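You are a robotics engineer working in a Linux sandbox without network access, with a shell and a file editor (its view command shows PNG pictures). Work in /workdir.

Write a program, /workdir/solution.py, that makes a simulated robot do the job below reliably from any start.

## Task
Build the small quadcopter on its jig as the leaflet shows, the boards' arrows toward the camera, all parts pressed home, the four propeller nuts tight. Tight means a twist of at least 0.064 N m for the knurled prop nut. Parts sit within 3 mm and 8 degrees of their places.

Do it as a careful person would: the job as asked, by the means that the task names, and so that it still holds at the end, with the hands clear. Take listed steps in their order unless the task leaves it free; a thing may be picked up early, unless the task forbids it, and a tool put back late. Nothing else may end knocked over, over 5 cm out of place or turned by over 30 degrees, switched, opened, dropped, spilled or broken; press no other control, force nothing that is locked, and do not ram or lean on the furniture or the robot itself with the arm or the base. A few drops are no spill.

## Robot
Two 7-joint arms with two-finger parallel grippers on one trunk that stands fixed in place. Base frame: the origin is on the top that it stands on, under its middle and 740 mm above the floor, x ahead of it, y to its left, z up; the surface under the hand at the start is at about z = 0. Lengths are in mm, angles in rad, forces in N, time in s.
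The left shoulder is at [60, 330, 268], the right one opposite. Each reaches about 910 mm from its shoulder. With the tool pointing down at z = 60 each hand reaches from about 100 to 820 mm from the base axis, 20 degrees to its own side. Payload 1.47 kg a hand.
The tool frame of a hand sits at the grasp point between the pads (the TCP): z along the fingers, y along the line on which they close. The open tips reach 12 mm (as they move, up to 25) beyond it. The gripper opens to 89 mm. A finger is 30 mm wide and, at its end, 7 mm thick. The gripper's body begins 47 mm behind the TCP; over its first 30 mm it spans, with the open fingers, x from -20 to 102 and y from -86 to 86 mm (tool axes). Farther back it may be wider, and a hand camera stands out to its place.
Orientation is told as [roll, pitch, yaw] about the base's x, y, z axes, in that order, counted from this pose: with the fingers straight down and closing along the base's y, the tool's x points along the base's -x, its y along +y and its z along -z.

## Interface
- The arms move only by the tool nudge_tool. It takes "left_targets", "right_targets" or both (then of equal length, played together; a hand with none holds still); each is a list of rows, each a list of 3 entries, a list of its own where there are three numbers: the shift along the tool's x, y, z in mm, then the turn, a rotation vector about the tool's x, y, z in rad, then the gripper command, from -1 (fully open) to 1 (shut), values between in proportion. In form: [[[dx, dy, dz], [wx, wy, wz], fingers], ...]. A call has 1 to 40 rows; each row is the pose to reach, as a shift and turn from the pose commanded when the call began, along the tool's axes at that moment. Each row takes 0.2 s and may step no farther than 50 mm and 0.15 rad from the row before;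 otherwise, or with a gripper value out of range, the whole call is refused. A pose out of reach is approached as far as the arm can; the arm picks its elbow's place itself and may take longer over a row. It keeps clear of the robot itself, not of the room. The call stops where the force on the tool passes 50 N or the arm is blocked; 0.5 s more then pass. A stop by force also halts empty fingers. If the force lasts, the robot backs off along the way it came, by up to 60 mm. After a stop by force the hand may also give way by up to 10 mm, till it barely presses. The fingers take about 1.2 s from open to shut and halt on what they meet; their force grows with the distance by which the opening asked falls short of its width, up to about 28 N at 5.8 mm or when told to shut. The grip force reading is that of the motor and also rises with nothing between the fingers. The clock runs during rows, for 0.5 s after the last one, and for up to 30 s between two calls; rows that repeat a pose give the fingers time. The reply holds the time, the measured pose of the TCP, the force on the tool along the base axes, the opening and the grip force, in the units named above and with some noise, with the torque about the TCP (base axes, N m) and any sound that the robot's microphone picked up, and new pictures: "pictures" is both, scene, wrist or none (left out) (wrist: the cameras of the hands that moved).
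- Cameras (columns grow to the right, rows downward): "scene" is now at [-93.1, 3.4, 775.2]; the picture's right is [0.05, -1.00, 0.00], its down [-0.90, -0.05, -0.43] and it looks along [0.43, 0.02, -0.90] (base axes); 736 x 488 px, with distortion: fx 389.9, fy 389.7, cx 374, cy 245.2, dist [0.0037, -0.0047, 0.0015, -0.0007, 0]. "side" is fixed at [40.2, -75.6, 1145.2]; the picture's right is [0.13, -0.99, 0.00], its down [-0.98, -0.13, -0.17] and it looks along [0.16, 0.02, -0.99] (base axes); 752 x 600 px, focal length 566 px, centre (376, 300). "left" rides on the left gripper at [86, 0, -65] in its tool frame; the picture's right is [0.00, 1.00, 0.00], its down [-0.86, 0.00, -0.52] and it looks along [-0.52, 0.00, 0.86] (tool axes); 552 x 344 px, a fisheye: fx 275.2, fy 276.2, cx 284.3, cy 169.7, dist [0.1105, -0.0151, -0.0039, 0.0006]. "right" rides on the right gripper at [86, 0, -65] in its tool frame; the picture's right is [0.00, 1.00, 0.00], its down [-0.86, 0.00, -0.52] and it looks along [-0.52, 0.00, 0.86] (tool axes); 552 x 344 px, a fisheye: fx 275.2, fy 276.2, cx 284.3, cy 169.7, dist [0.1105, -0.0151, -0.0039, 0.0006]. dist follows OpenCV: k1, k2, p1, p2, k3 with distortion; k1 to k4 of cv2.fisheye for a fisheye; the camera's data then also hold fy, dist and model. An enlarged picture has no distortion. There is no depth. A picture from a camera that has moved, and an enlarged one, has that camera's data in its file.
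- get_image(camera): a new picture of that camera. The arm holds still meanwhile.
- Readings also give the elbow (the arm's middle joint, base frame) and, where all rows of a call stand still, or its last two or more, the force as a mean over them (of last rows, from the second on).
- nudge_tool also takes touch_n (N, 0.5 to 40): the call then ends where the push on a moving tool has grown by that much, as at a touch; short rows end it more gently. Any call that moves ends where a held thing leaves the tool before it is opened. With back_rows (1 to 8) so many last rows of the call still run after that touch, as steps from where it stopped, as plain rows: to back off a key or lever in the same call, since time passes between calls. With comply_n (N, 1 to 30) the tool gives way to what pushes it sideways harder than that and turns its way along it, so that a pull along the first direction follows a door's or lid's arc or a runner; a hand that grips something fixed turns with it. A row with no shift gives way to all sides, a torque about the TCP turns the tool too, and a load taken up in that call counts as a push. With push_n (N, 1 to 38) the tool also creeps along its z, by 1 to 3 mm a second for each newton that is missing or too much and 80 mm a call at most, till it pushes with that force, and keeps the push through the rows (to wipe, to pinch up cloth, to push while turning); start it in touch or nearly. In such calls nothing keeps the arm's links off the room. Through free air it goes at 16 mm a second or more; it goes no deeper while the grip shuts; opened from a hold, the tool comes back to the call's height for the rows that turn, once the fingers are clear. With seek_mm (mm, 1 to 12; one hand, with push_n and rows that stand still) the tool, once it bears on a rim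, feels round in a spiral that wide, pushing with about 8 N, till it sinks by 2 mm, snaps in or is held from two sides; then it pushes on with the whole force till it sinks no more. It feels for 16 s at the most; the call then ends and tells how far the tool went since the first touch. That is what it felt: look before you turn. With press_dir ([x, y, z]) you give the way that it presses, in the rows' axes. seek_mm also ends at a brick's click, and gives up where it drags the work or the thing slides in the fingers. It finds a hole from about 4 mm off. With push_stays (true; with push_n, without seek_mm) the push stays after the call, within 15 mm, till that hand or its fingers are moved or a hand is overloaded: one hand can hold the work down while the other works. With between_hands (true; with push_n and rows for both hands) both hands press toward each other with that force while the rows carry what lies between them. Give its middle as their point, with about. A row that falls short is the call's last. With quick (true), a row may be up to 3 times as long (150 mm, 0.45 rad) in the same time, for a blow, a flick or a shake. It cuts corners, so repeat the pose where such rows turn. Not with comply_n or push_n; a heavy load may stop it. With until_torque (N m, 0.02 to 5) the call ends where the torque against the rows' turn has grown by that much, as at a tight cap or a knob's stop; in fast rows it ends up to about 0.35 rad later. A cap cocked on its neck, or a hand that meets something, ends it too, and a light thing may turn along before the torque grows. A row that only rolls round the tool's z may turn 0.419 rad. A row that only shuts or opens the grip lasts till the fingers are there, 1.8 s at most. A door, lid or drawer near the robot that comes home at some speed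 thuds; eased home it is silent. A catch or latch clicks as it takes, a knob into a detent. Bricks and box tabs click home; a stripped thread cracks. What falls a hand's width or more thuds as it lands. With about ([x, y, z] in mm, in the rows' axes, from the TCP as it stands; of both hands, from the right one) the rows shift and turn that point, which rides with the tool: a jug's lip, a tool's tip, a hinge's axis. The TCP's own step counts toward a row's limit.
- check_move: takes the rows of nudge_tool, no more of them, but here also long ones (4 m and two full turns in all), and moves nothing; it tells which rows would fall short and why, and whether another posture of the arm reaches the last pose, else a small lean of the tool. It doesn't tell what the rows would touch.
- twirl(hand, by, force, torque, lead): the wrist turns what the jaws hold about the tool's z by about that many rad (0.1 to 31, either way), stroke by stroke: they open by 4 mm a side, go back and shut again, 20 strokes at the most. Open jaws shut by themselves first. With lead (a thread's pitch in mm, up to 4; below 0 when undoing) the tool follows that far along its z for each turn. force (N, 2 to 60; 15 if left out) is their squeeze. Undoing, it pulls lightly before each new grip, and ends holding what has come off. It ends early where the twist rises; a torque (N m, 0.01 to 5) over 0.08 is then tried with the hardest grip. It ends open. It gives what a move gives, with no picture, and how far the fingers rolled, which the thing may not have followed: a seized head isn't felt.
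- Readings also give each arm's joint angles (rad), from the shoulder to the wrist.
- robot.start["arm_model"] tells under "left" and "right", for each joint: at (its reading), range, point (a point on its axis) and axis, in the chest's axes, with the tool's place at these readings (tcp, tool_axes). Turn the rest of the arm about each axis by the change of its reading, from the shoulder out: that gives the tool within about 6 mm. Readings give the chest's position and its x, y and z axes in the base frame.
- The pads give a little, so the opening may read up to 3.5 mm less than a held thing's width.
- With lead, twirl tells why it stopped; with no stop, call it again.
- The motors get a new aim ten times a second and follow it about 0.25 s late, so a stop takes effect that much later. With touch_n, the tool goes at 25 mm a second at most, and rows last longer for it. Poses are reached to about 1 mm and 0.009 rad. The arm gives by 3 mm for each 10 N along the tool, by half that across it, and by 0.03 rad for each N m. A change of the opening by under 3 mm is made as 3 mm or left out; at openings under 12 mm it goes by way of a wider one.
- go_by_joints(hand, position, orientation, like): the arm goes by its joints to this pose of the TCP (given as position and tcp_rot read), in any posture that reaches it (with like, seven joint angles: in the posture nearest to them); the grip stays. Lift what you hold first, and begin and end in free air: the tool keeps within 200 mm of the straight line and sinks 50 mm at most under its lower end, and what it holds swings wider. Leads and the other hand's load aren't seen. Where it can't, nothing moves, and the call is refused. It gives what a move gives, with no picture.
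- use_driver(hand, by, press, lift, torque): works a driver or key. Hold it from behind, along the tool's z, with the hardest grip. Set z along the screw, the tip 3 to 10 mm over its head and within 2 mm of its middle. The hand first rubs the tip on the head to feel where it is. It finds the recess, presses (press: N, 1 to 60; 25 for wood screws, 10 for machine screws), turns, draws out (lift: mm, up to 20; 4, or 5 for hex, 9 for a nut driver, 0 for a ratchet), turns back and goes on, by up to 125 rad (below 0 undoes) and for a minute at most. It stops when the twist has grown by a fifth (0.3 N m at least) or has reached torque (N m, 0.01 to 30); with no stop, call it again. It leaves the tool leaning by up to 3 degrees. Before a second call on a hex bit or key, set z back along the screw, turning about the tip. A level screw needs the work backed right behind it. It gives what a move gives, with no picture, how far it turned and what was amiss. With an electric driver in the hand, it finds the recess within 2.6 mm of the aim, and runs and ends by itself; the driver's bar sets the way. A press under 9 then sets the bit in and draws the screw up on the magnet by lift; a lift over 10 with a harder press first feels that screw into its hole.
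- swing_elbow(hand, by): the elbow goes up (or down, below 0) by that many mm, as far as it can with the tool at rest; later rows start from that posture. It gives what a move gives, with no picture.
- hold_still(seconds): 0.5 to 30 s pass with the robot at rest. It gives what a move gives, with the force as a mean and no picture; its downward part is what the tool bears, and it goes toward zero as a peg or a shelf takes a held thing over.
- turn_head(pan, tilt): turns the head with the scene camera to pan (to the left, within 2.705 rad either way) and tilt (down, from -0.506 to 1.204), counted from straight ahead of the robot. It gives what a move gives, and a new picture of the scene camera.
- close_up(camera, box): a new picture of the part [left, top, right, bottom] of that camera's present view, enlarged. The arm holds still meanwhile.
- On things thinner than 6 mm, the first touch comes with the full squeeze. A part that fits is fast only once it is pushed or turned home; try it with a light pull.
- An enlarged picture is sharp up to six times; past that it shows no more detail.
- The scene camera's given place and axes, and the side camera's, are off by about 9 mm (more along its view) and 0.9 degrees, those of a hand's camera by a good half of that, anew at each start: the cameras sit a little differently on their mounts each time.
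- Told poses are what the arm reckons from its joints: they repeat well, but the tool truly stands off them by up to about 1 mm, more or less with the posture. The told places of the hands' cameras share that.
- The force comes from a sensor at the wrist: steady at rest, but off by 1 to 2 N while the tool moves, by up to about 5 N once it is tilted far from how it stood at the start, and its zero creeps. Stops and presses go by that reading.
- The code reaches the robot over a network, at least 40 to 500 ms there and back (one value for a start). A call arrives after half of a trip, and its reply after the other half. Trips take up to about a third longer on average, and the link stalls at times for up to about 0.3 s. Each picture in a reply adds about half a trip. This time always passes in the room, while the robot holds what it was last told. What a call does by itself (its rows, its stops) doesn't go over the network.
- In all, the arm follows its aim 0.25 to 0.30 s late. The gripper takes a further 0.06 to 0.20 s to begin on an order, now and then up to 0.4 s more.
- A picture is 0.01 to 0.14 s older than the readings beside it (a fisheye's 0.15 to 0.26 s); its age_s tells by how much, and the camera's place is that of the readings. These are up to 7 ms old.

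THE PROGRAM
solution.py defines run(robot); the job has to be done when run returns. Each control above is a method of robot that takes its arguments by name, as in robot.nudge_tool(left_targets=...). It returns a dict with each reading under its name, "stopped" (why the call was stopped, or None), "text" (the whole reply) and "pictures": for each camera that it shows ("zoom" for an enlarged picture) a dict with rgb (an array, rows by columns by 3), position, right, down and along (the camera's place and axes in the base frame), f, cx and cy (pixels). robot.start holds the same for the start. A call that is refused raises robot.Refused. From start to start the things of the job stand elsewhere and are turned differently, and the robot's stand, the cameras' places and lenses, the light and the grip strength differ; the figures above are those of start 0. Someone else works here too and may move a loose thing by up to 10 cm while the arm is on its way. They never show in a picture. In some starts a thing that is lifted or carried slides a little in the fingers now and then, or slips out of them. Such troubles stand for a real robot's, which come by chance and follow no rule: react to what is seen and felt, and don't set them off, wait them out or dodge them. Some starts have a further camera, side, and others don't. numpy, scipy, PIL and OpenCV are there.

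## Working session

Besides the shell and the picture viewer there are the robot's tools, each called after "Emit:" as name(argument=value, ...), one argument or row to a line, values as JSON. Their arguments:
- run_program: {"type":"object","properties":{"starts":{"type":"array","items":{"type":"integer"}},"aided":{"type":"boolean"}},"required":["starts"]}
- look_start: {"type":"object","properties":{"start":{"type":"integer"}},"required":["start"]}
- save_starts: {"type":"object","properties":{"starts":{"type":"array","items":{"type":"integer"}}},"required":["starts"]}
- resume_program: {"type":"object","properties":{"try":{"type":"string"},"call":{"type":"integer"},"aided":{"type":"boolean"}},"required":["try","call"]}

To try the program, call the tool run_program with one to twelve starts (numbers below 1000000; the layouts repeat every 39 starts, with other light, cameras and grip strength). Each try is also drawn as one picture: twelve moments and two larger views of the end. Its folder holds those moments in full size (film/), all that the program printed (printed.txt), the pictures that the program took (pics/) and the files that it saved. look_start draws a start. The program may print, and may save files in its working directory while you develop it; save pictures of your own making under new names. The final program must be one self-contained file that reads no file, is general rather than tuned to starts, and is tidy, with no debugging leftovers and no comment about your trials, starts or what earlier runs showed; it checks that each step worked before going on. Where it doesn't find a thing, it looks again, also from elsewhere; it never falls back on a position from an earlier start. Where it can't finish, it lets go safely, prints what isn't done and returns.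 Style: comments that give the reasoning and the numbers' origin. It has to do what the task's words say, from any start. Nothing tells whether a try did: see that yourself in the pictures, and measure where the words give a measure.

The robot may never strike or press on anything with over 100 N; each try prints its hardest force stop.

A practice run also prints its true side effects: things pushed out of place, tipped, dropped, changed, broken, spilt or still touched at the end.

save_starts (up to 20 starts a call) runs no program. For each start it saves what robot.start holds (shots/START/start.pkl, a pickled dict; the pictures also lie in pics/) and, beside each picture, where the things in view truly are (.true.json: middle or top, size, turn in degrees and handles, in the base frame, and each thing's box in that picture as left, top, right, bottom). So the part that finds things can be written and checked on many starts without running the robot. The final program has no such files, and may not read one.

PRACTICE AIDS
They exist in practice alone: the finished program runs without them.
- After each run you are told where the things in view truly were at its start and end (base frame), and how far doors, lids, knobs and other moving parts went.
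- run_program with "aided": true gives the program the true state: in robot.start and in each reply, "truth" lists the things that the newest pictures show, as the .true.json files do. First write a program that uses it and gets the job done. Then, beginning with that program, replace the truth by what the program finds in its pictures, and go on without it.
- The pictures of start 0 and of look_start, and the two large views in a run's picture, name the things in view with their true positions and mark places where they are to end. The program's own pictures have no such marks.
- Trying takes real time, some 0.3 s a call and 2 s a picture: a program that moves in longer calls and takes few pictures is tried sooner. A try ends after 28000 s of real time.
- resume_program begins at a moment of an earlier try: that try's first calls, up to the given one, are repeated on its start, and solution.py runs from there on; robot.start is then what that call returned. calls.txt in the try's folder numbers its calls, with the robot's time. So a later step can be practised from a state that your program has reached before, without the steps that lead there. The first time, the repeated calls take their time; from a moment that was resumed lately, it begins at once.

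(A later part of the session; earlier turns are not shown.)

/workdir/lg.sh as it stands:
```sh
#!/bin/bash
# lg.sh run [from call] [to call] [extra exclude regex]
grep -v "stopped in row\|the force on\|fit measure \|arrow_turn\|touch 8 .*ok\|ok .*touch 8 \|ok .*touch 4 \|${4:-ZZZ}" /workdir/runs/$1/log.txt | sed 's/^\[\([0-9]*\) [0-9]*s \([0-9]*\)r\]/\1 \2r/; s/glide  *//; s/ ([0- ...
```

Emit:
run_program(
  starts=[129,102],
)

```text
start 129: the program ran to its end; ended at 2045 s after 1191 calls; force stops 0; side effects: none; picture: runs/021_start129/film.png
truly, at the start (base frame, mm): speed control board middle [-6.0, -211.0, 5.0], turned 66.0 degrees; flight control board middle [23.0, -415.0, 5.0], turned 11.0 degrees; video board middle [137.0, -86.0, 5.0], turned 0.0 degrees; orange propeller middle [353.0, -242.0, 20.0], turned -16.0 degrees; teal propeller middle [324.0, -337.0, 20.0], turned -16.0 degrees; orange propeller middle [310.0, -385.0, 20.0], turned -16.0 degrees; teal propeller middle [339.0, -289.0, 20.0], turned -16.0 degrees; camera middle [277.0, -194.0, 11.0], turned -105.0 degrees; receiver middle [121.0, -188.0, 6.0], turned 28.0 degrees; battery deck middle [505.0, 184.0, 7.0], turned -16.0 degrees; small battery middle [428.0, -128.0, 12.0], turned 167.0 degrees; antenna middle [198.0, -187.0, 7.0], turned -33.0 degrees; propeller guard middle [216.0, 137.0, 15.0], turned -97.0 degrees; knurled prop nut middle [145.0, -399.0, 7.0], turned -23.0 degrees; propeller guard middle [257.0, 261.0, 15.0], turned -87.0 degrees; knurled prop nut middle [156.0, -348.0, 7.0], turned 39.0 degrees
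truly, at the end (base frame, mm): speed control board middle [294.0, -37.0, 29.0], turned -103.0 degrees; flight control board middle [294.0, -37.0, 38.0], turned -103.0 degrees; video board middle [295.0, -37.0, 47.0], turned -103.0 degrees; orange propeller middle [250.0, 40.0, 42.0], turned -102.0 degrees; teal propeller middle [367.0, 15.0, 42.0], turned -101.0 degrees; orange propeller middle [339.0, -114.0, 42.0], turned 82.0 degrees; teal propeller middle [222.0, -88.0, 42.0], turned -104.0 degrees; camera middle [226.0, -22.0, 32.0], turned -103.0 degrees; receiver middle [353.0, -50.0, 30.0], turned -103.0 degrees; battery deck middle [294.0, -37.0, 66.0], turned 77.0 degrees; small battery middle [428.0, -128.0, 12.0], turned 167.0 degrees; antenna middle [380.0, -56.0, 54.0], turned -109.0 degrees; propeller guard middle [338.0, -115.0, 36.0], turned -105.0 degrees; knurled prop nut middle [367.0, 14.0, 53.0], turned -35.0 degrees; propeller guard middle [250.0, 41.0, 36.0], turned -104.0 degrees; knurled prop nut middle [338.0, -115.0, 53.0], turned 84.0 degrees
Trying another view: the left hand did not get through.
Trying another view: the left hand did not get through.
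Trying anew: the fingers met something beside the receiver.
The orange propeller did not go down; leading it on anew.
The orange propeller did not go down; leading it on anew.
The orange propeller did not go down; leading it on anew.
The orange propeller did not go down; leading it on anew.
The orange propeller did not go down; leading it on anew.
Trying anew: the right arm cannot get down to the nut.
STOPPING at 18: the deck cannot be pressed home

start 102: the program crashed; ended at 1023 s after 556 calls; force stops 0; side effects: none; picture: runs/021_start102/film.png
truly, at the start (base frame, mm): speed control board middle [253.0, 314.0, 5.0], turned 9.0 degrees; flight control board middle [164.0, 72.0, 5.0], turned 104.0 degrees; video board middle [127.0, 227.0, 5.0], turned 114.0 degrees; orange propeller middle [440.0, 101.0, 20.0], turned -5.0 degrees; teal propeller middle [431.0, 1.0, 20.0], turned -5.0 degrees; orange propeller middle [427.0, -49.0, 20.0], turned -5.0 degrees; teal propeller middle [436.0, 51.0, 20.0], turned -5.0 degrees; camera middle [240.0, 184.0, 11.0], turned -169.0 degrees; receiver middle [236.0, 231.0, 6.0], turned 170.0 degrees; battery deck middle [578.0, 475.0, 7.0], turned -2.0 degrees; small battery middle [525.0, 243.0, 12.0], turned -180.0 degrees; antenna middle [505.0, -7.0, 7.0], turned 36.0 degrees; propeller guard middle [336.0, 455.0, 15.0], turned -77.0 degrees; knurled prop nut middle [266.0, -53.0, 7.0], turned 14.0 degrees; propeller guard middle [263.0, 572.0, 15.0], turned -2.0 degrees; knurled prop nut middle [322.0, -55.0, 7.0], turned -148.0 degrees
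truly, at the end (base frame, mm): speed control board middle [395.0, 264.0, 29.0], turned -103.0 degrees; flight control board middle [395.0, 264.0, 38.0], turned -103.0 degrees; video board middle [395.0, 264.0, 47.0], turned -103.0 degrees; orange propeller middle [440.0, 101.0, 20.0], turned -5.0 degrees; teal propeller middle [431.0, 1.0, 20.0], turned -5.0 degrees; orange propeller middle [427.0, -49.0, 20.0], turned -5.0 degrees; teal propeller middle [436.0, 51.0, 20.0], turned -5.0 degrees; camera middle [326.0, 279.0, 32.0], turned -103.0 degrees; receiver middle [453.0, 250.0, 30.0], turned 77.0 degrees; battery deck middle [578.0, 475.0, 7.0], turned -2.0 degrees; small battery middle [525.0, 243.0, 12.0], turned -180.0 degrees; antenna middle [481.0, 244.0, 54.0], turned -133.0 degrees; propeller guard middle [336.0, 455.0, 15.0], turned -77.0 degrees; knurled prop nut middle [266.0, -53.0, 7.0], turned 14.0 degrees; propeller guard middle [263.0, 572.0, 15.0], turned -2.0 degrees; knurled prop nut middle [322.0, -55.0, 7.0], turned -148.0 degrees
nd did not get through.
Trying another view: the right hand did not get through.
Trying another view: the right hand did not get through.
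Looking on: no hand camera gets there.
Trying another view: the right hand did not get through.
Trying another view: the right hand did not get through.
Trying another view: the right hand did not get through.
Trying another view: the right hand did not get through.
Looking on: no hand camera gets there.
Trying another view: the right hand did not get through.
Trying another view: the right hand did not get through.
Trying another view: the right hand did not get through.
Trying another view: the right hand did not get through.
Looking on: no hand camera gets there.
Trying anew: the right hand did not get through.
Trying anew: the right hand did not get through.
Trying anew: the right hand did not get through.
Trying anew: the right hand did not get through.
Trying anew: the right hand did not get through.
Trying anew: the right hand did not get through.
Trying anew: the right hand did not get through.
Trying anew: the right hand did not get through.
Trying anew: the right hand did not get through.
Trying anew: the right hand did not get through.
Trying anew: the right hand did not get through.
Trying anew: the right hand did not get through.
Trying anew: the right hand did not get through.
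Trying anew: the right hand did not get through.
Trying anew: the right hand did not get through.
Trying anew: the right hand did not get through.
Trying anew: the right hand did not get through.
Trying anew: the right hand did not get through.
Trying anew: the right hand did not get through.
Trying anew: the right hand did not get through.
STOPPING at 6: the guard cannot be brought to its seat
Traceback (most recent call last):
  File "solution.py", line 2283, in run
    job.withdraw(); log('==== end')
    ~~~~~~~~~~~~^^
  File "solution.py", line 2160, in withdraw
    self.mover.use(None)
    ~~~~~~~~~~~~~~^^^^^^
  File "solution.py", line 1287, in use
    self.travel(self.active, self.parking(self.active))
    ~~~~~~~~~~~^^^^^^^^^^^^^^^^^^^^^^^^^^^^^^^^^^^^^^^^
  File "solution.py", line 1379, in travel
    raise Trouble(f"the {arm.side} hand did not get through")
<run_path>.Trouble: the right hand did not get through
```

```bash
cd /workdir; grep -n "====\|>>>>\|REFUSED\|FAILED" runs/021_start102/log.txt | cut -c1-250 | head -40
```

```text
4:[21 34s 62r] ==== step 0 speed control board at x 0, y 0 of the frame
19:[93 149s 182r] ==== step 1 flight control board at x 0, y 0 of the frame
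37:[151 206s 255r] ==== step 2 video board at x 0, y 0 of the frame
63:[204 290s 357r] ==== step 3 receiver at x -60, y 0 of the frame
73:[214 315s 387r] >>>> Looking on: the receiver cannot be made out.
75:[219 328s 401r] >>>> Looking on: the receiver is not where it was seen.
77:[221 331s 406r] >>>> Looking on: the receiver is not where it was seen.
80:[233 366s 461r] >>>> Looking on: the receiver is not where it was seen.
82:[235 372s 468r] >>>> Looking on: the receiver is not where it was seen.
84:[237 375s 472r] >>>> Looking on: the receiver is not where it was seen.
86:[242 389s 484r] >>>> Looking on: the receiver is not where it was seen.
88:[244 393s 490r] >>>> Looking on: the receiver is not where it was seen.
90:[246 397s 496r] >>>> Looking on: the receiver is not where it was seen.
101:[262 438s 551r] >>>> Trying anew: the fingers met something beside the receiver.
103:[265 442s 557r] >>>> Looking on: the receiver is not where it was seen.
106:[277 481s 617r] >>>> Looking on: the receiver is not where it was seen.
108:[279 484s 621r] >>>> Looking on: the receiver is not where it was seen.
110:[282 487s 625r] >>>> Looking on: the receiver is not where it was seen.
112:[284 491s 630r] >>>> Looking on: the receiver is not where it was seen.
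118:[298 522s 664r] >>>> Looking on: the receiver cannot be made out.
124:[311 544s 691r] >>>> Looking on: the receiver cannot be made out.
126:[314 547s 696r] >>>> Looking on: the receiver is not where it was seen.
128:[316 556s 707r] >>>> Looking on: the receiver is not where it was seen.
130:[318 560s 715r] >>>> Looking on: the receiver is not where it was seen.
132:[320 566s 723r] >>>> Looking on: the receiver is not where it was seen.
134:[322 570s 730r] >>>> Looking on: the receiver is not where it was seen.
136:[324 575s 737r] >>>> Looking on: the receiver is not where it was seen.
138:[328 589s 751r] >>>> Looking on: the receiver is not where it was seen.
140:[330 594s 758r] >>>> Looking on: the receiver is not where it was seen.
142:[332 600s 767r] >>>> Looking on: the receiver is not where it was seen.
144:[334 604s 773r] >>>> Looking on: the receiver is not where it was seen.
146:[336 609s 779r] >>>> Looking on: the receiver is not where it was seen.
148:[338 613s 785r] >>>> Looking on: the receiver is not where it was seen.
150:[341 618s 789r] >>>> Looking on: the receiver is not where it was seen.
152:[343 620s 795r] >>>> Looking on: the receiver is not where it was seen.
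154:[345 626s 804r] >>>> Looking on: the receiver is not where it was seen.
156:[347 630s 811r] >>>> Looking on: the receiver is not where it was seen.
162:[359 650s 835r] >>>> Looking on: the receiver cannot be made out.
164:[361 654s 841r] >>>> Looking on: the receiver is not where it was seen.
166:[363 658s 849r] >>>> Looking on: the receiver is not where it was seen.
```

```bash
cd /workdir && grep -n "====\|>>>>\|REFUSED\|FAILED\|next_move" runs/021_start129/log.txt | cut -c1-190 | head -120
```

```text
4:[22 29s 53r] ==== step 0 speed control board at x 0, y 0 of the frame
5:[23 29s 61r] REFUSED go_by_joints it found no way there; nothing moved
6:[23 29s 61r] swing FAILED to [-50.2  -95.63 135.  ] at [256.  -64.5 159.9] (1r)
7:[23 29s 62r] REFUSED go_by_joints it found no way there; nothing moved
8:[23 29s 62r] swing FAILED to [-50.2  -95.63 190.  ] at [256.  -64.5 159.9] (0r)
9:[24 46s 63r] REFUSED go_by_joints it found no way there; nothing moved
10:[24 46s 63r] swing FAILED to [-50.2  -95.63 135.  ] at [256.5 -64.4 189.8] (0r)
11:[24 46s 63r] >>>> Trying another view: the left hand did not get through.
12:[26 48s 65r] REFUSED go_by_joints it found no way there; nothing moved
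13:[26 48s 65r] swing FAILED to [ -90.75 -122.72  190.  ] at [229.9  -9.9 189.5] (0r)
14:[26 48s 65r] REFUSED go_by_joints it found no way there; nothing moved
15:[26 48s 65r] swing FAILED to [ -90.75 -122.72  260.  ] at [229.9  -9.9 189.5] (0r)
16:[27 50s 67r] REFUSED go_by_joints it found no way there; nothing moved
17:[27 50s 67r] swing FAILED to [ -90.75 -122.72  135.  ] at [229.6 -10.4 260.5] (1r)
18:[27 50s 67r] >>>> Trying another view: the left hand did not get through.
23:[80 58s 110r] next_move left spee[-7,-211,5]80 cost 24.5 w 38 margin 5.0 lean 0.35->0.35 goal [143.3   74.75   0.  ] TABLE (57r)
34:[103 106s 146r] next_move left spee[144,75,4]79 cost 9.1 w 38 margin 5.0 lean 0.00->0.00 goal [294.25 -37.38  23.8 ] seat (6r)
44:[121 136s 182r] ==== step 1 flight control board at x 0, y 0 of the frame
49:[182 172s 248r] next_move right flig[23,-415,5]69 cost 60.6 w 54.0 margin 5.0 lean 0.50->0.50 goal [143.3   74.75   0.  ] TABLE (67r)
60:[208 223s 295r] next_move right flig[143,75,4]80 cost 9.5 w 38 margin 5.0 lean 0.00->0.00 goal [294.86 -36.35  32.8 ] seat (8r)
70:[226 255s 338r] ==== step 2 video board at x 0, y 0 of the frame
74:[263 258s 356r] next_move right vide[137,-85,5]77 cost 8.8 w 38 margin 5.0 lean 0.00->0.00 goal [294.86 -36.35  41.8 ] seat (18r)
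84:[281 294s 395r] ==== step 3 receiver at x -60, y 0 of the frame
92:[311 304s 426r] next_move right rece[120,-187,6]84 cost 17.1 w 18 margin 5.0 lean 0.20->0.20 goal [138.8   82.55   6.  ] TABLE (30r)
95:[318 317s 433r] >>>> Trying anew: the fingers met something beside the receiver.
103:[376 326s 484r] next_move right rece[121,-188,6]82 cost 20.7 w 18 margin 5.0 lean 0.35->0.35 goal [289.55 162.61   6.  ] TABLE (51r)
114:[430 372s 541r] next_move right rece[299,162,6]83 cost 9.8 w 18 margin 5.0 lean 0.87->0.49 goal [143.18  74.69   1.25] TABLE (25r)
125:[462 418s 582r] next_move right rece[148,77,9]53 cost 6.2 w 18 margin 5.0 lean 0.00->0.00 goal [353.33 -49.8   21.4 ] seat (11r)
136:[487 456s 626r] ==== step 4 camera at x 66, y 0 of the frame
139:[491 459s 633r] next_move right came[277,-194,11]93 cost 3.1 w 19 margin 5.0 lean 0.00->0.00 goal [230.54 -21.55  21.4 ] seat (7r)
150:[516 496s 679r] ==== step 5 antenna at x -88, y 0 of the frame
160:[534 506s 700r] next_move right ante[198,-186,7]68 cost 18.1 w 16.6 margin 5.0 lean 0.26->0.27 goal [126.71 103.48   4.6 ] TABLE (22r)
177:[568 550s 759r] next_move right ante[143,77,8]71 cost 7.0 w 16.6 margin 5.0 lean 0.82->0.68 goal [380.62 -56.08  21.4 ] seat (25r)
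188:[596 603s 825r] ==== step 6 guard at x 60, y 66 of the frame
191:[599 606s 833r] next_move left guar[369,305,16]78 cost 7.3 w 28.6 margin 5.0 lean 0.00->0.00 goal [221.59 -87.22  21.4 ] seat (8r)
202:[630 662s 898r] ==== step 7 guard at x 60, y -66 of the frame
205:[634 666s 908r] next_move left guar[258,260,15]63 cost 5.8 w 28.6 margin 5.0 lean 0.00->0.00 goal [251.18  41.42  21.4 ] seat (10r)
216:[661 708s 964r] ==== step 8 guard at x -60, y -66 of the frame
220:[677 731s 1002r] next_move left guar[386,170,16]72 cost 3.4 w 28.6 margin 5.0 lean 0.00->0.00 goal [368.13  14.52  21.4 ] seat (38r)
231:[704 772s 1066r] ==== step 9 guard at x -60, y 66 of the frame
234:[708 776s 1074r] next_move left guar[216,136,15]75 cost 3.5 w 28.6 margin 5.0 lean 0.00->0.00 goal [ 338.54 -114.12   21.4 ] seat (9r)
245:[735 819s 1136r] ==== step 10 teal propeller at x 60, y 66 of the frame
248:[739 827s 1148r] next_move left teal[338,-291,20]76 cost 10.1 w 13.7 margin 5.0 lean 0.00->0.00 goal [221.59 -87.22  37.4 ] seat (12r)
258:[757 865s 1199r] ==== step 11 orange propeller at x 60, y -66 of the frame
261:[761 869s 1207r] next_move left oran[352,-243,20]70 cost 8.7 w 13.7 margin 5.0 lean 0.00->0.00 goal [251.18  41.42  37.4 ] seat (8r)
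270:[776 900s 1247r] >>>> The orange propeller did not go down; leading it on anew.
275:[780 907s 1258r] >>>> The orange propeller did not go down; leading it on anew.
281:[787 920s 1282r] ==== step 12 teal propeller at x -60, y -66 of the frame
284:[791 924s 1289r] next_move right teal[324,-339,20]84 cost 12.5 w 13.7 margin 5.0 lean 0.00->0.00 goal [368.13  14.52  37.4 ] seat (7r)
294:[812 967s 1331r] ==== step 13 orange propeller at x -60, y 66 of the frame
297:[816 970s 1338r] next_move right oran[310,-385,20]48 cost 16.0 w 13.7 margin 5.0 lean 0.00->0.00 goal [ 338.54 -114.12   37.4 ] seat (7r)
306:[831 995s 1365r] >>>> The orange propeller did not go down; leading it on anew.
311:[835 1002s 1375r] >>>> The orange propeller did not go down; leading it on anew.
316:[839 1009s 1385r] >>>> The orange propeller did not go down; leading it on anew.
322:[846 1021s 1403r] ==== step 14 nut at x 60, y 66 of the frame
325:[858 1025s 1415r] next_move right nut[193,-347,7]83 cost 18.2 w 16.3 margin 5.0 lean 0.65->0.65 goal [258.14 147.16   0.  ] TABLE (12r)
335:[880 1062s 1447r] next_move right nut[258,148,7]87 cost 2.5 w 16.3 margin 5.0 lean 0.00->0.00 goal [221.59 -87.22  46.4 ] seat (6r)
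353:[910 1252s 1688r] ==== step 15 nut at x 60, y -66 of the frame
356:[922 1255s 1702r] next_move right nut[157,-274,7]83 cost 19.9 w 16.3 margin 5.0 lean 0.35->0.35 goal [258.14 147.16   0.  ] TABLE (13r)
366:[944 1292s 1739r] next_move right nut[258,148,7]89 cost 2.5 w 16.3 margin 5.0 lean 0.00->0.00 goal [251.18  41.42  46.4 ] seat (6r)
384:[974 1484s 2046r] ==== step 16 nut at x -60, y -66 of the frame
387:[990 1488s 2069r] next_move right nut[144,-398,7]86 cost 47.7 w 16.3 margin 2.5 lean 0.65->0.65 goal [258.14 147.16   0.  ] TABLE (22r)
397:[1013 1534s 2108r] next_move right nut[258,147,7]87 cost 2.5 w 16.3 margin 5.0 lean 0.00->0.00 goal [368.13  14.52  46.4 ] seat (7r)
416:[1044 1727s 2416r] ==== step 17 nut at x -60, y 66 of the frame
427:[1064 1730s 2438r] next_move right nut[156,-347,7]81 cost 49.3 w 16.3 margin 5.0 lean 0.65->0.65 goal [258.14 147.16   0.  ] TABLE (22r)
429:[1067 1743s 2441r] >>>> Trying anew: the right arm cannot get down to the nut.
447:[1096 1745s 2487r] next_move right nut[155,-347,7]81 cost 58.3 w 16.3 margin 2.5 lean 0.50->0.50 goal [258.14 147.16   0.  ] TABLE (46r)
457:[1118 1790s 2520r] next_move right nut[258,147,7]90 cost 2.5 w 16.3 margin 5.0 lean 0.00->0.00 goal [ 338.54 -114.12   46.4 ] seat (6r)
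475:[1148 1984s 2749r] ==== step 18 deck at x 0, y 0 of the frame
478:[1152 1988s 2755r] next_move right deck[505,184,6]85 cost 13.1 w 36 margin 5.0 lean 0.01->0.00 goal [294.86 -36.35  57.6 ] seat (6r)
490:[1183 2040s 2824r] >>>> STOPPING at 18: the deck cannot be pressed home
491:[1185 2044s 2828r] ==== end
```

```bash
cd /workdir && W=230 ./lg.sh 021_start102 204 282 | head -50; grep -n "take_in_scene" runs/021_start102/log.txt | cut -c1-900 | head -3
```

```text
204 357r fit height_on_seat 0.93 [-0.14 0.48 -0.08 -0.05 -0. 0.13] colour 0.49
204 357r ==== step 3 receiver at x -60, y 0 of the frame
207 366r look_round right [235. 231. 6.] nut[300,122,7]83 rece[236,231,6]65 came[241,175,10]53
208 368r led_turn 0.01
210 375r led_turn 0.0
212 381r led_turn 0.01
214 387r led_turn 0.0
214 387r >>>> Looking on: the receiver cannot be made out.
219 401r look_round left [136. 585. 9.] guar[262,573,15]50
219 401r >>>> Looking on: the receiver is not where it was seen.
221 406r look_round left [319. 442. 6.] rece[328,437,6]33
221 406r >>>> Looking on: the receiver is not where it was seen.
231 444r take_in_scene ante[507,-5,7]55 batt[525,243,12]84 came[243,186,10]71 deck[575,473,7]80 guar[466,438,15]78 guar[504,622,15]70 nut[297,82,7]94 nut[303,124,7]93 nut[326,-52,7]91 nut[270,-51,7]89 nut[553,17,7]39 oran[429,-47,
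233 461r look_round left [141. 598. 6.] rece[72,510,6]31
233 461r >>>> Looking on: the receiver is not where it was seen.
235 468r look_round left [ 386. -305. 9.] rece[386,-272,6]38 rece[398,-227,9]36
235 468r >>>> Looking on: the receiver is not where it was seen.
237 472r look_round left [ 386. -272. 6.] rece[401,-227,9]38 rece[394,-277,6]34
237 472r >>>> Looking on: the receiver is not where it was seen.
242 484r look_round left [ 401. -227. 9.] rece[403,-219,9]39 rece[408,-203,6]31
242 484r >>>> Looking on: the receiver is not where it was seen.
244 490r look_round left [390. 467. 9.] guar[336,456,15]50 guar[467,440,15]39
244 490r >>>> Looking on: the receiver is not where it was seen.
246 496r look_round left [ 408. -203. 6.] rece[414,-233,6]35 rece[403,-272,9]34
246 496r >>>> Looking on: the receiver is not where it was seen.
248 501r look_round left [ 414. -233. 6.] rece[403,-220,9]49
255 521r led_turn 0.13
255 533r next_move left rece[406,-218,9]49 cost 51.4 w 13.0 margin 5.0 lean 0.65->0.65 goal [231.93 107.87 0. ] TABLE
260 546r fit pick 0.75 [-1.12 -4.84 0.06 -0.01 -0.02 -0.03] colour 0.00
262 551r stop touch 4 off [-1.78 -3.35 33.24] F [-1.9, 2.4, 4.4] w 23.2 sq 1.8
262 551r >>>> Trying anew: the fingers met something beside the receiver.
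265 557r look_round left [ 405. -223. 9.] rece[411,-230,9]37 rece[404,-276,6]32
265 557r >>>> Looking on: the receiver is not where it was seen.
275 596r take_in_scene ante[507,-4,7]54 batt[525,243,12]83 came[243,185,10]74 deck[575,473,7]80 guar[466,438,15]76 guar[504,622,15]71 nut[553,17,7]39 nut[297,82,7]94 nut[303,124,7]93 nut[326,-52,7]91 nut[270,-51,7]88 oran[429,-46,
277 617r look_round left [322. 459. 6.] rece[220,547,9]39 guar[339,456,15]34
277 617r >>>> Looking on: the receiver is not where it was seen.
279 621r look_round left [220. 547. 9.] guar[262,573,15]39 rece[303,601,9]34
279 621r >>>> Looking on: the receiver is not where it was seen.
282 625r look_round left [ 69. 500. 6.] 
282 625r >>>> Looking on: the receiver is not where it was seen.
3:[21 34s 62r] take_in_scene ante[507,-5,7]52 batt[525,243,12]83 came[244,176,10]72 deck[576,472,7]78 flig[167,74,4]48 guar[465,437,15]77 guar[505,622,15]68 nut[302,124,7]93 nut[297,82,7]93 nut[326,-52,7]92 nut[269,-51,7]89 oran[428,-46,20]77 oran[440,103,20]75 rece[238,232,6]76 rece[136,585,9]55 rece[319,442,6]44 rece[247,-154,9]39 rece[197,-224,9]38 rece[398,-269,6]34 rece[389,-307,9]34 rece[72,509,6]32 rece[208,-182,9]31 rece[390,467,9]30 spee[255,314,5]75 teal[436,53,20]79 teal[432,4,20]79 vide[130,228,4]64 (15r)
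78:[231 335s 444r] take_in_scene ante[507,-5,7]55 batt[525,243,12]84 came[243,186,10]71 deck[575,473,7]80 guar[466,438,15]78 guar[504,622,15]70 nut[297,82,7]94 nut[303,124,7]93 nut[326,-52,7]91 nut[270,-51,7]89 nut[553,17,7]39 oran[429,-47,20]80 oran[441,103,20]77 rece[386,-305,9]40 rece[141,598,6]37 rece[393,-268,6]36 rece[197,-225,6]35 rece[390,467,9]34 rece[205,-184,9]32 rece[72,510,6]31 teal[437,53,20]81 teal[432,4,20]80 (22r)
104:[275 448s 596r] take_in_scene ante[507,-4,7]54 batt[525,243,12]83 came[243,185,10]74 deck[575,473,7]80 guar[466,438,15]76 guar[504,622,15]71 nut[553,17,7]39 nut[297,82,7]94 nut[303,124,7]93 nut[326,-52,7]91 nut[270,-51,7]88 oran[429,-46,20]84 oran[441,103,20]78 rece[322,459,6]47 rece[69,500,6]40 rece[206,-183,9]37 rece[198,-225,9]36 teal[437,53,20]81 teal[432,4,20]79 (24r)
```

View /workdir/runs/021_start102/film.png

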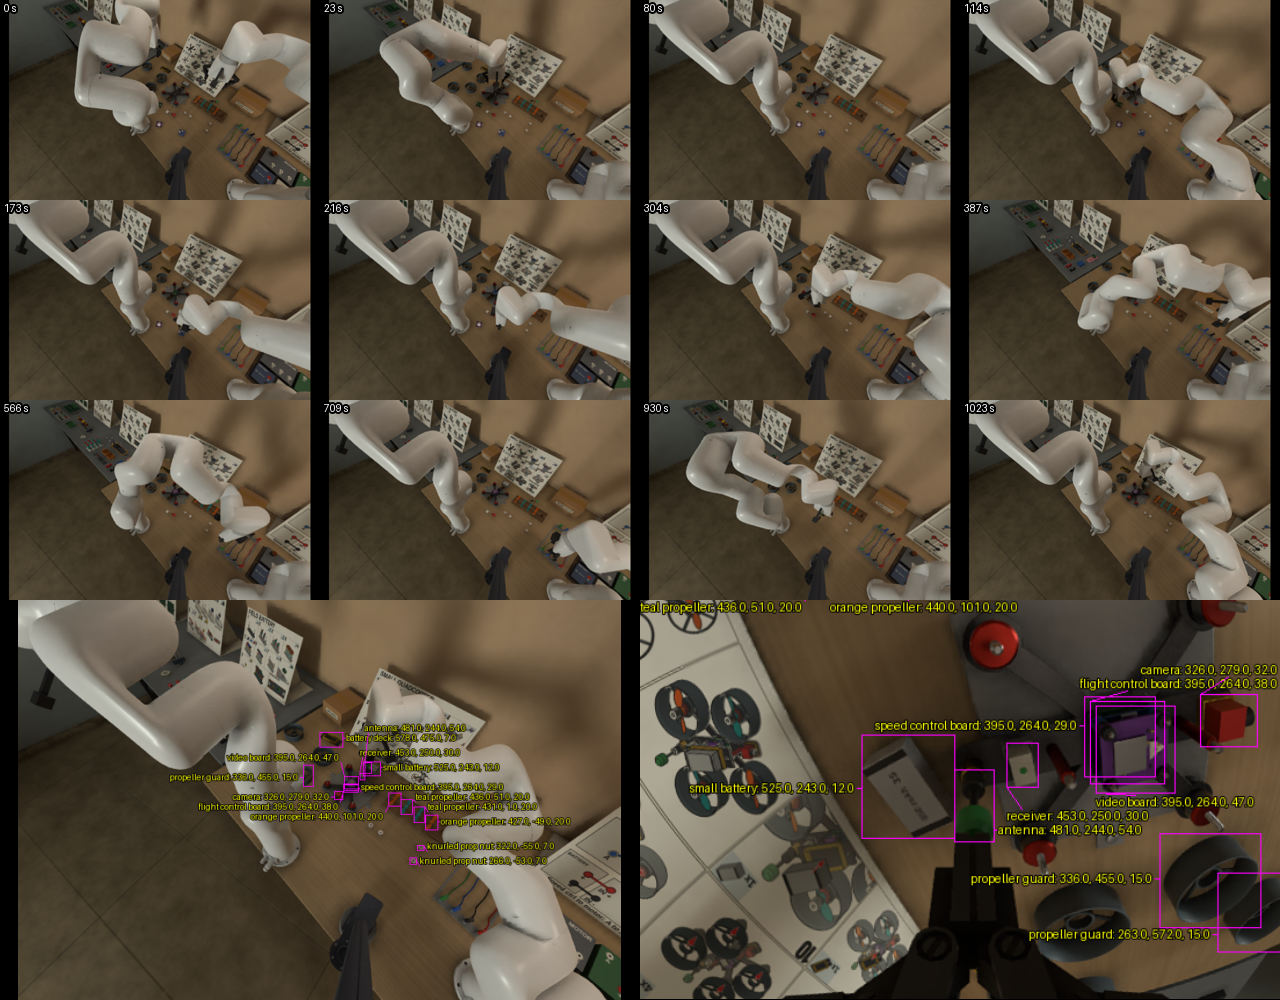

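```bash
cd /workdir && W=200 ./lg.sh 021_start102 364 600 "look_round\|not where\|get through\|no hand camera" | cut -c1-200 | head -70; ls runs/021_start102/pics | sed -n '30,60p' | tr '\n' ' '
```

```text
366 858r led_turn 0.01
372 874r >>>> Looking on: the receiver cannot be made out.
384 899r led_turn 0.02
384 899r >>>> Looking on: the receiver cannot be made out.
395 926r >>>> Looking on: the receiver cannot be made out.
413 970r led_turn 0.01
416 976r led_turn 0.51
416 976r next_move left rece[235,231,6]66 cost 9.8 w 18 margin 5.0 lean 0.74->0.62 goal [231.8 107.87 1.25] TABLE
422 984r fit pick 1.00 [ 0.48 0.45 0.18 0.07 -0.01 -0.06] colour 0.87
426 990r pick width 17.9 force 28.2
430 1003r fit measure_grip 0.95 [ 0.1 0.59 0.02 0.03 0.04 -0.02] colour 1.00
432 1007r stop touch 2.5 off [ 0.41 -0.07 2.05] F [-0.9, 0.7, 1.1] w 17.9 sq 27.9
439 1018r led_turn 0.82
439 1018r next_move left rece[233,107,9]92 cost 5.5 w 18 margin 5.0 lean 0.00->0.00 goal [452.91 250.21 21.4 ] seat
444 1024r fit pick 0.98 [ 0.18 -0.09 0.17 -0. -0. 0.02] colour 1.00
448 1030r pick width 17.9 force 28.1
452 1042r fit measure_grip 0.83 [-0.09 -0.29 -0.78 0.07 0.49 -0.02] colour 0.00
452 1042r fit align 0.81 [-0.39 0.64 0.08 0.02 -0. 0. ] 
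454 1050r stop touch 14 off [ 0.61 -0.3 13.61] F [-1.0, 0.3, 1.7] w 17.9 sq 28.2
457 1055r fit height_on_seat 1.00 [ 0.56 0. -0.07 0.04 0.31 -0.11] colour 1.00
462 1065r nudge_tool ['heard: snap']
464 1069r ==== step 4 camera at x 66, y 0 of the frame
468 1076r next_move left came[240,184,11]78 cost 4.2 w 19 margin 5.0 lean 0.00->0.00 goal [329.93 277.63 21.4 ] seat
473 1083r fit pick 1.00 [ 0.16 0.26 0.27 0.1 0.01 -0.04] colour 1.00
477 1088r pick width 18.9 force 27.8
481 1098r fit measure_grip 0.91 [ 0.67 -1.04 -0.06 -0.2 -0.19 -0.18] colour 1.00
481 1098r fit align 1.00 [ 0.36 0.38 0.2 -0. 0.02 -0.05] 
483 1106r stop touch 14 off [-0.14 0.11 13.22] F [-1.2, 0.9, 2.0] w 18.9 sq 28.1
486 1112r fit height_on_seat 0.99 [ 0.35 -0.28 0.28 0.16 0.43 -0.11] colour 1.00
491 1122r nudge_tool ['heard: snap']
493 1127r ==== step 5 antenna at x -88, y 0 of the frame
499 1143r next_move left ante[505,-6,8]54 cost 16.4 w 16.6 margin 5.0 lean 0.06->0.07 goal [177.99 124.85 4.6 ] TABLE
504 1156r fit pick 0.88 [ 0.19 -0.18 0.09 0. 0. 0.02] colour 1.00
508 1162r pick width 16.3 force 27.9
512 1178r fit measure_grip 0.84 [ 0.79 0.47 -0.47 0. 0.97 -0.03] colour 1.00
514 1183r stop touch 2.5 off [ 0.56 -0.37 3.46] F [-0.5, 0.3, 0.3] w 16.3 sq 27.6
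523 1201r next_move right ante[212,125,8]74 cost 6.9 w 16.6 margin 5.0 lean 0.96->0.55 goal [480.24 244.12 21.4 ] seat
531 1221r fit pick 0.83 [ 0.49 -1.21 0.02 -0. -0.07 0.08] colour 1.00
535 1228r pick width 16.3 force 27.8
542 1251r fit measure_grip 0.86 [-0.16 -0.65 -0.25 -0.07 -0.25 0.11] colour 0.00
542 1251r fit align 0.90 [ 0.46 -0.5 0.14 0.01 0.02 -0.03] 
544 1263r stop touch 8 off [0.42 0.3 8.95] F [-1.1, -0.4, 1.4] w 16.3 sq 28.0
547 1268r fit height_on_seat 0.92 [ 0.18 -0.4 0.1 1.08 -0.51 -0.01] colour 1.00
554 1283r nudge_tool ['heard: snap']
556 1288r ==== step 6 guard at x 60, y 66 of the frame
556 1295r >>>> STOPPING at 6: the guard cannot be brought to its seat
015_zoom.png 018_zoom.json 018_zoom.png 020_zoom.json 020_zoom.png 023_zoom.json 023_zoom.png 025_zoom.json 025_zoom.png 028_zoom.json 028_zoom.png 029_zoom.json 029_zoom.png 079_zoom.json 079_zoom.png 082_zoom.json 082_zoom.png 084_zoom.json 084_zoom.png 087_zoom.json 087_zoom.png 093_zoom.json 093_zoom.png 103_zoom.json 103_zoom.png 109_zoom.json 109_zoom.png 113_zoom.json 113_zoom.png 114_zoom.json 114_zoom.png 
```

```bash
cd /workdir && cat mont.py; P=runs/021_start102/pics; ls $P | grep -E "^(20[7-9]|21[0-4]|25[0-9]|41[0-6])" | grep png | tr '\n' ' '; python3 - <<'E'
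import cv2,numpy as np,glob
P='/workdir/runs/021_start102/pics/'
ims=[]
for n in (208,210,212,214,413,416,255,260):
    im=cv2.imread(P+f'{n}_zoom.png'); im=cv2.resize(np.clip(im*(110/im.mean()),0,255).astype(np.uint8),(400,400)); cv2.putText(im,str(n),(5,25),0,0.8,(0,255,255),2); ims.append(im)
cv2.imwrite('/workdir/v/a.png',np.vstack([np.hstack(ims[:4]),np.hstack(ims[4:])]))
E
```

```text
import sys,cv2,numpy as np
out,cols=sys.argv[1],int(sys.argv[2])
ims=[cv2.imread(f) for f in sys.argv[3:]]
h=max(i.shape[0] for i in ims); w=max(i.shape[1] for i in ims)
o=[]
for f,i in zip(sys.argv[3:],ims):
    c=np.zeros((h,w,3),np.uint8); c[:i.shape[0],:i.shape[1]]=i; cv2.putText(c,f.split('/')[-1][:-4],(4,14),0,.45,(0,255,255),1); o.append(c)
while len(o)%cols: o.append(o[0]*0)
cv2.imwrite(out,np.vstack([np.hstack(o[i:i+cols]) for i in range(0,len(o),cols)]))
211_zoom.png 212_zoom.png 251_zoom.png 253_zoom.png 254_zoom.png 255_zoom.png 256_zoom.png 258_zoom.png 259_zoom.png 412_zoom.png 414_zoom.png 416_zoom.png [ WARN:0@0.013] global loadsave.cpp:275 findDecoder imread_('/workdir/runs/021_start102/pics/208_zoom.png'): can't open/read file: check file path/integrity
Traceback (most recent call last):
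  File "<stdin>", line 5, in <module>
AttributeError: 'NoneType' object has no attribute 'mean'
```

View /workdir/v/a.png

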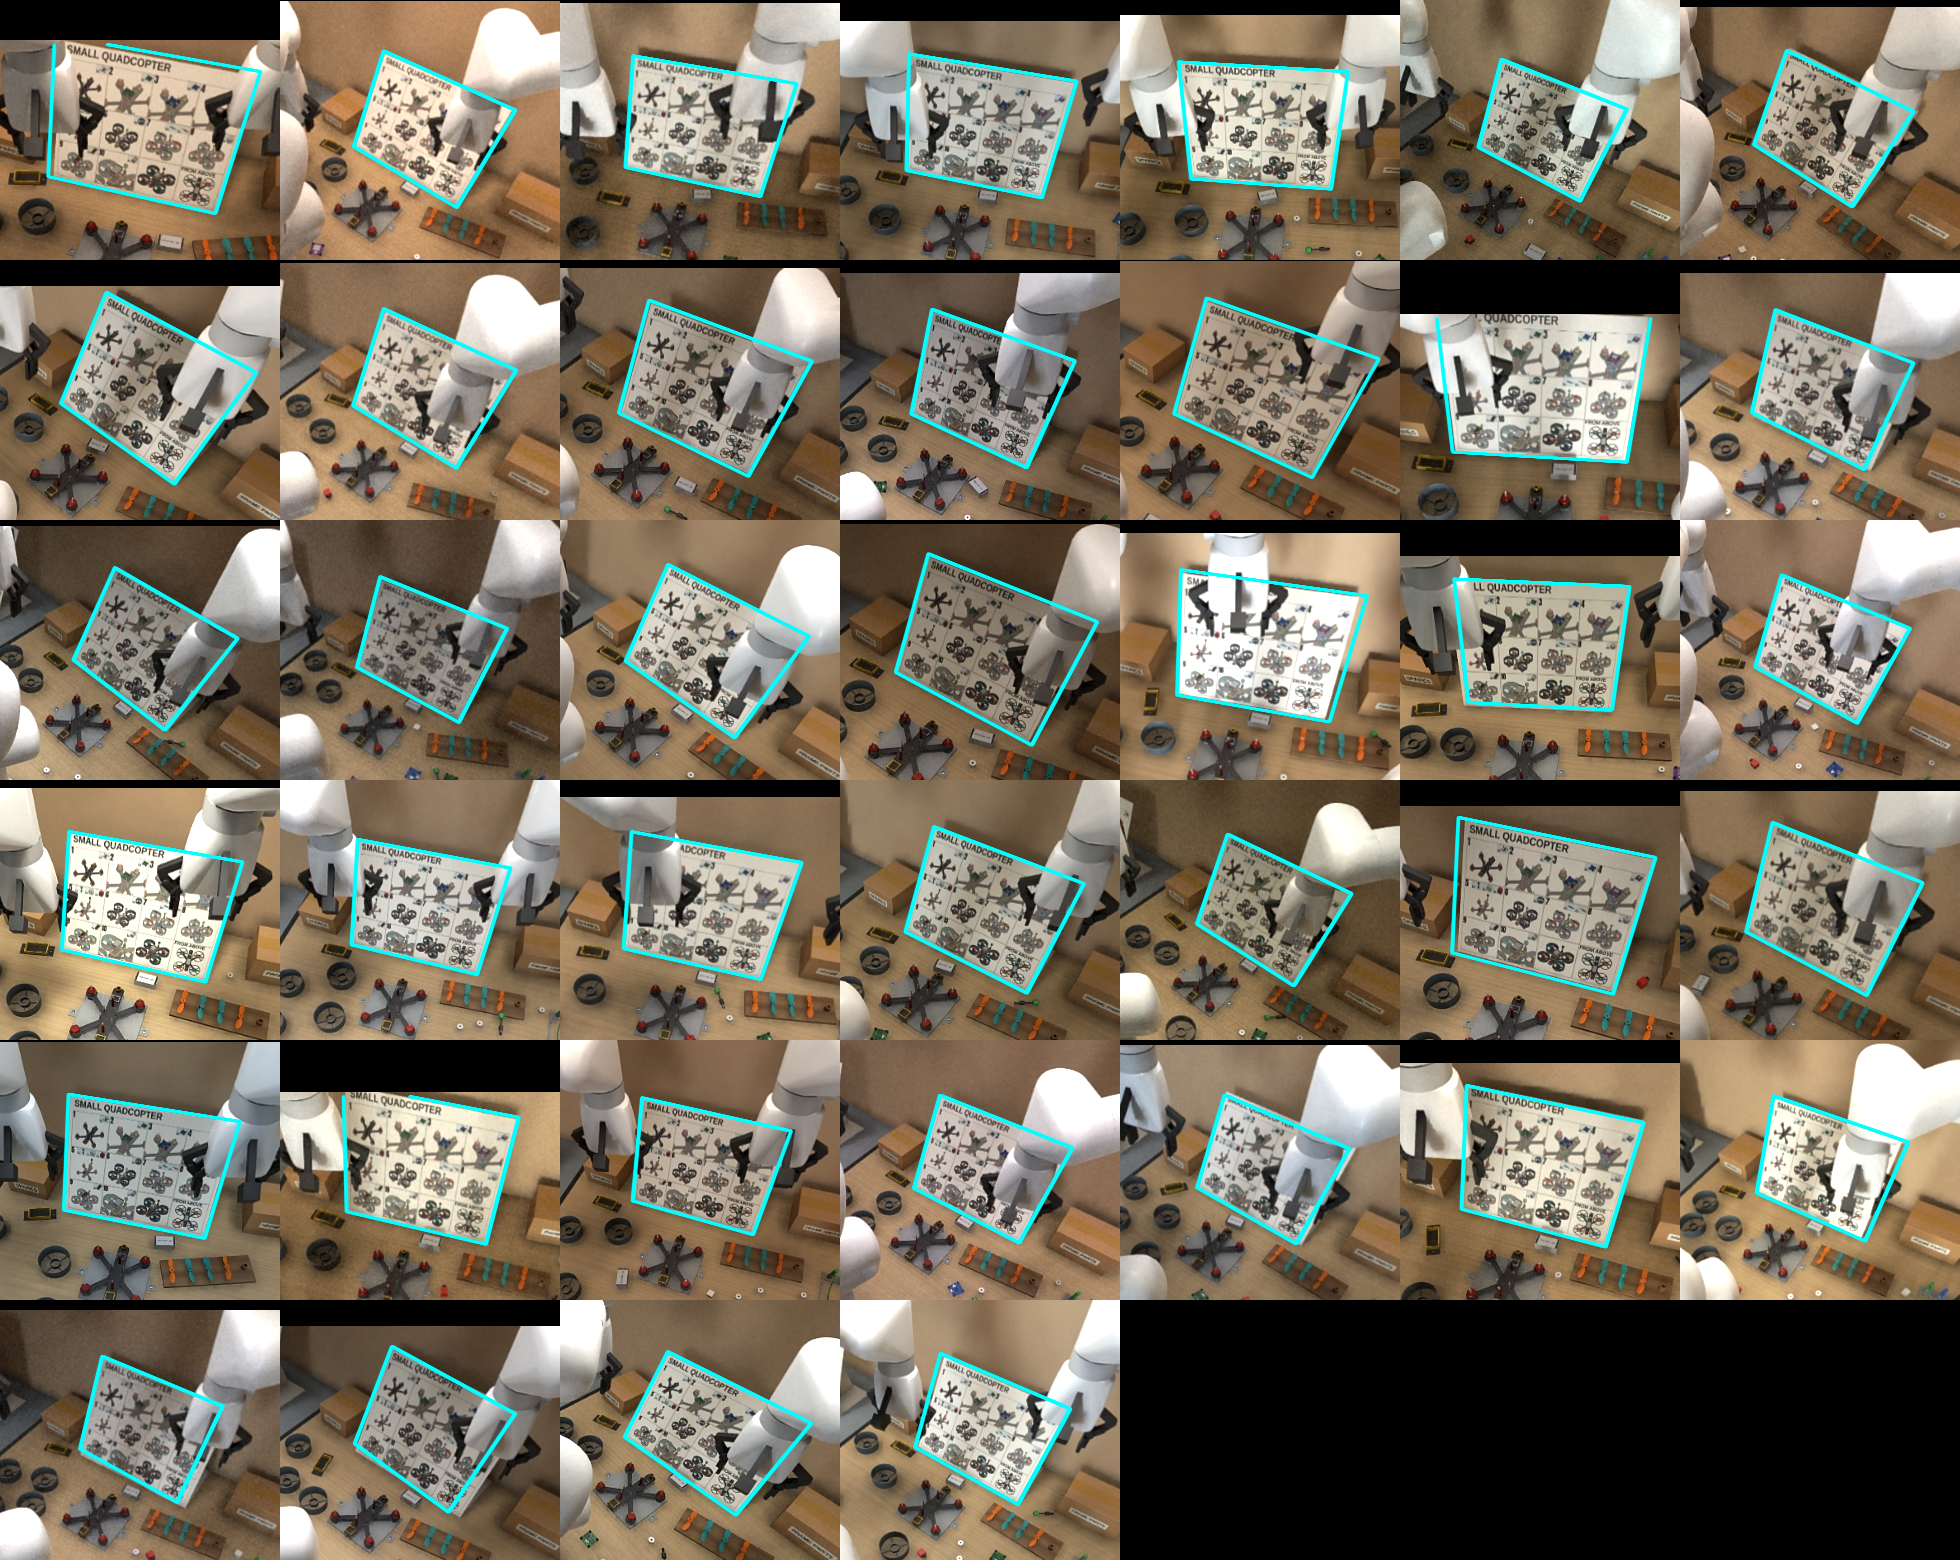

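```bash
cd /workdir && cat > dev/ov.py <<'E'
import cv2,numpy as np,glob,sys
run=sys.argv[1]; ims=[]; S=int(sys.argv[2])
for n in sys.argv[3:]:
    for f in sorted(glob.glob(f'/workdir/runs/{run}/dbg/{int(n):04d}_*.jpg')):
        im=cv2.resize(cv2.imread(f),(S,S),interpolation=cv2.INTER_AREA); cv2.putText(im,f.split('/')[-1][:-4],(5,18),0,0.55,(0,255,255),1); ims.append(im)
c=min(len(ims),1600//S)
while len(ims)%c: ims.append(ims[0]*0)
cv2.imwrite('/workdir/v/a.png',np.vstack([np.hstack(ims[i:i+c]) for i in range(0,len(ims),c)]))
E
python3 dev/ov.py 021_start102 330 208 210 212 214 413 416 255 260; grep "^\[2\(08\|1[024]\|5[0-5]\)" runs/021_start102/log.txt | cut -c1-150
```

```text
[208 298s 368r]   fit measure 0.73 [-0.32  0.02 -0.07  0.03  0.03 -1.62] 
[208 298s 368r] led_turn 0.01 (0r)
[210 304s 375r]   fit measure 0.99 [ 0.16 -0.02  0.08 -0.03  0.04 -0.41] 
[210 304s 375r] led_turn 0.0 (0r)
[212 310s 381r]   fit measure 0.73 [-0.18  0.1  -0.07  0.03  0.03 -0.03] 
[212 310s 381r] led_turn 0.01 (0r)
[214 315s 387r]   fit measure 0.99 [-0.18  0.11  0.13 -0.03  0.03  0.02] 
[214 315s 387r] led_turn 0.0 (0r)
[214 315s 387r] >>>> Looking on: the receiver cannot be made out.
[251 407s 510r]   fit measure 0.23 [-0.03  0.36 -0.   -0.    0.   -1.11] 
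[253 410s 514r]   fit measure 0.32 [ 0.21  0.16  0.04  0.    0.03 -1.18] 
[255 416s 520r]   fit measure 0.56 [ 0.28 -0.17  0.01 -0.02 -0.01 -3.01] 
[255 416s 521r] led_turn 0.13 (0r)
[255 416s 533r] next_move left rece[406,-218,9]49 cost 51.4 w 13.0 margin 5.0 lean 0.65->0.65 goal [231.93 107.87   0.  ] TABLE (175r)
```

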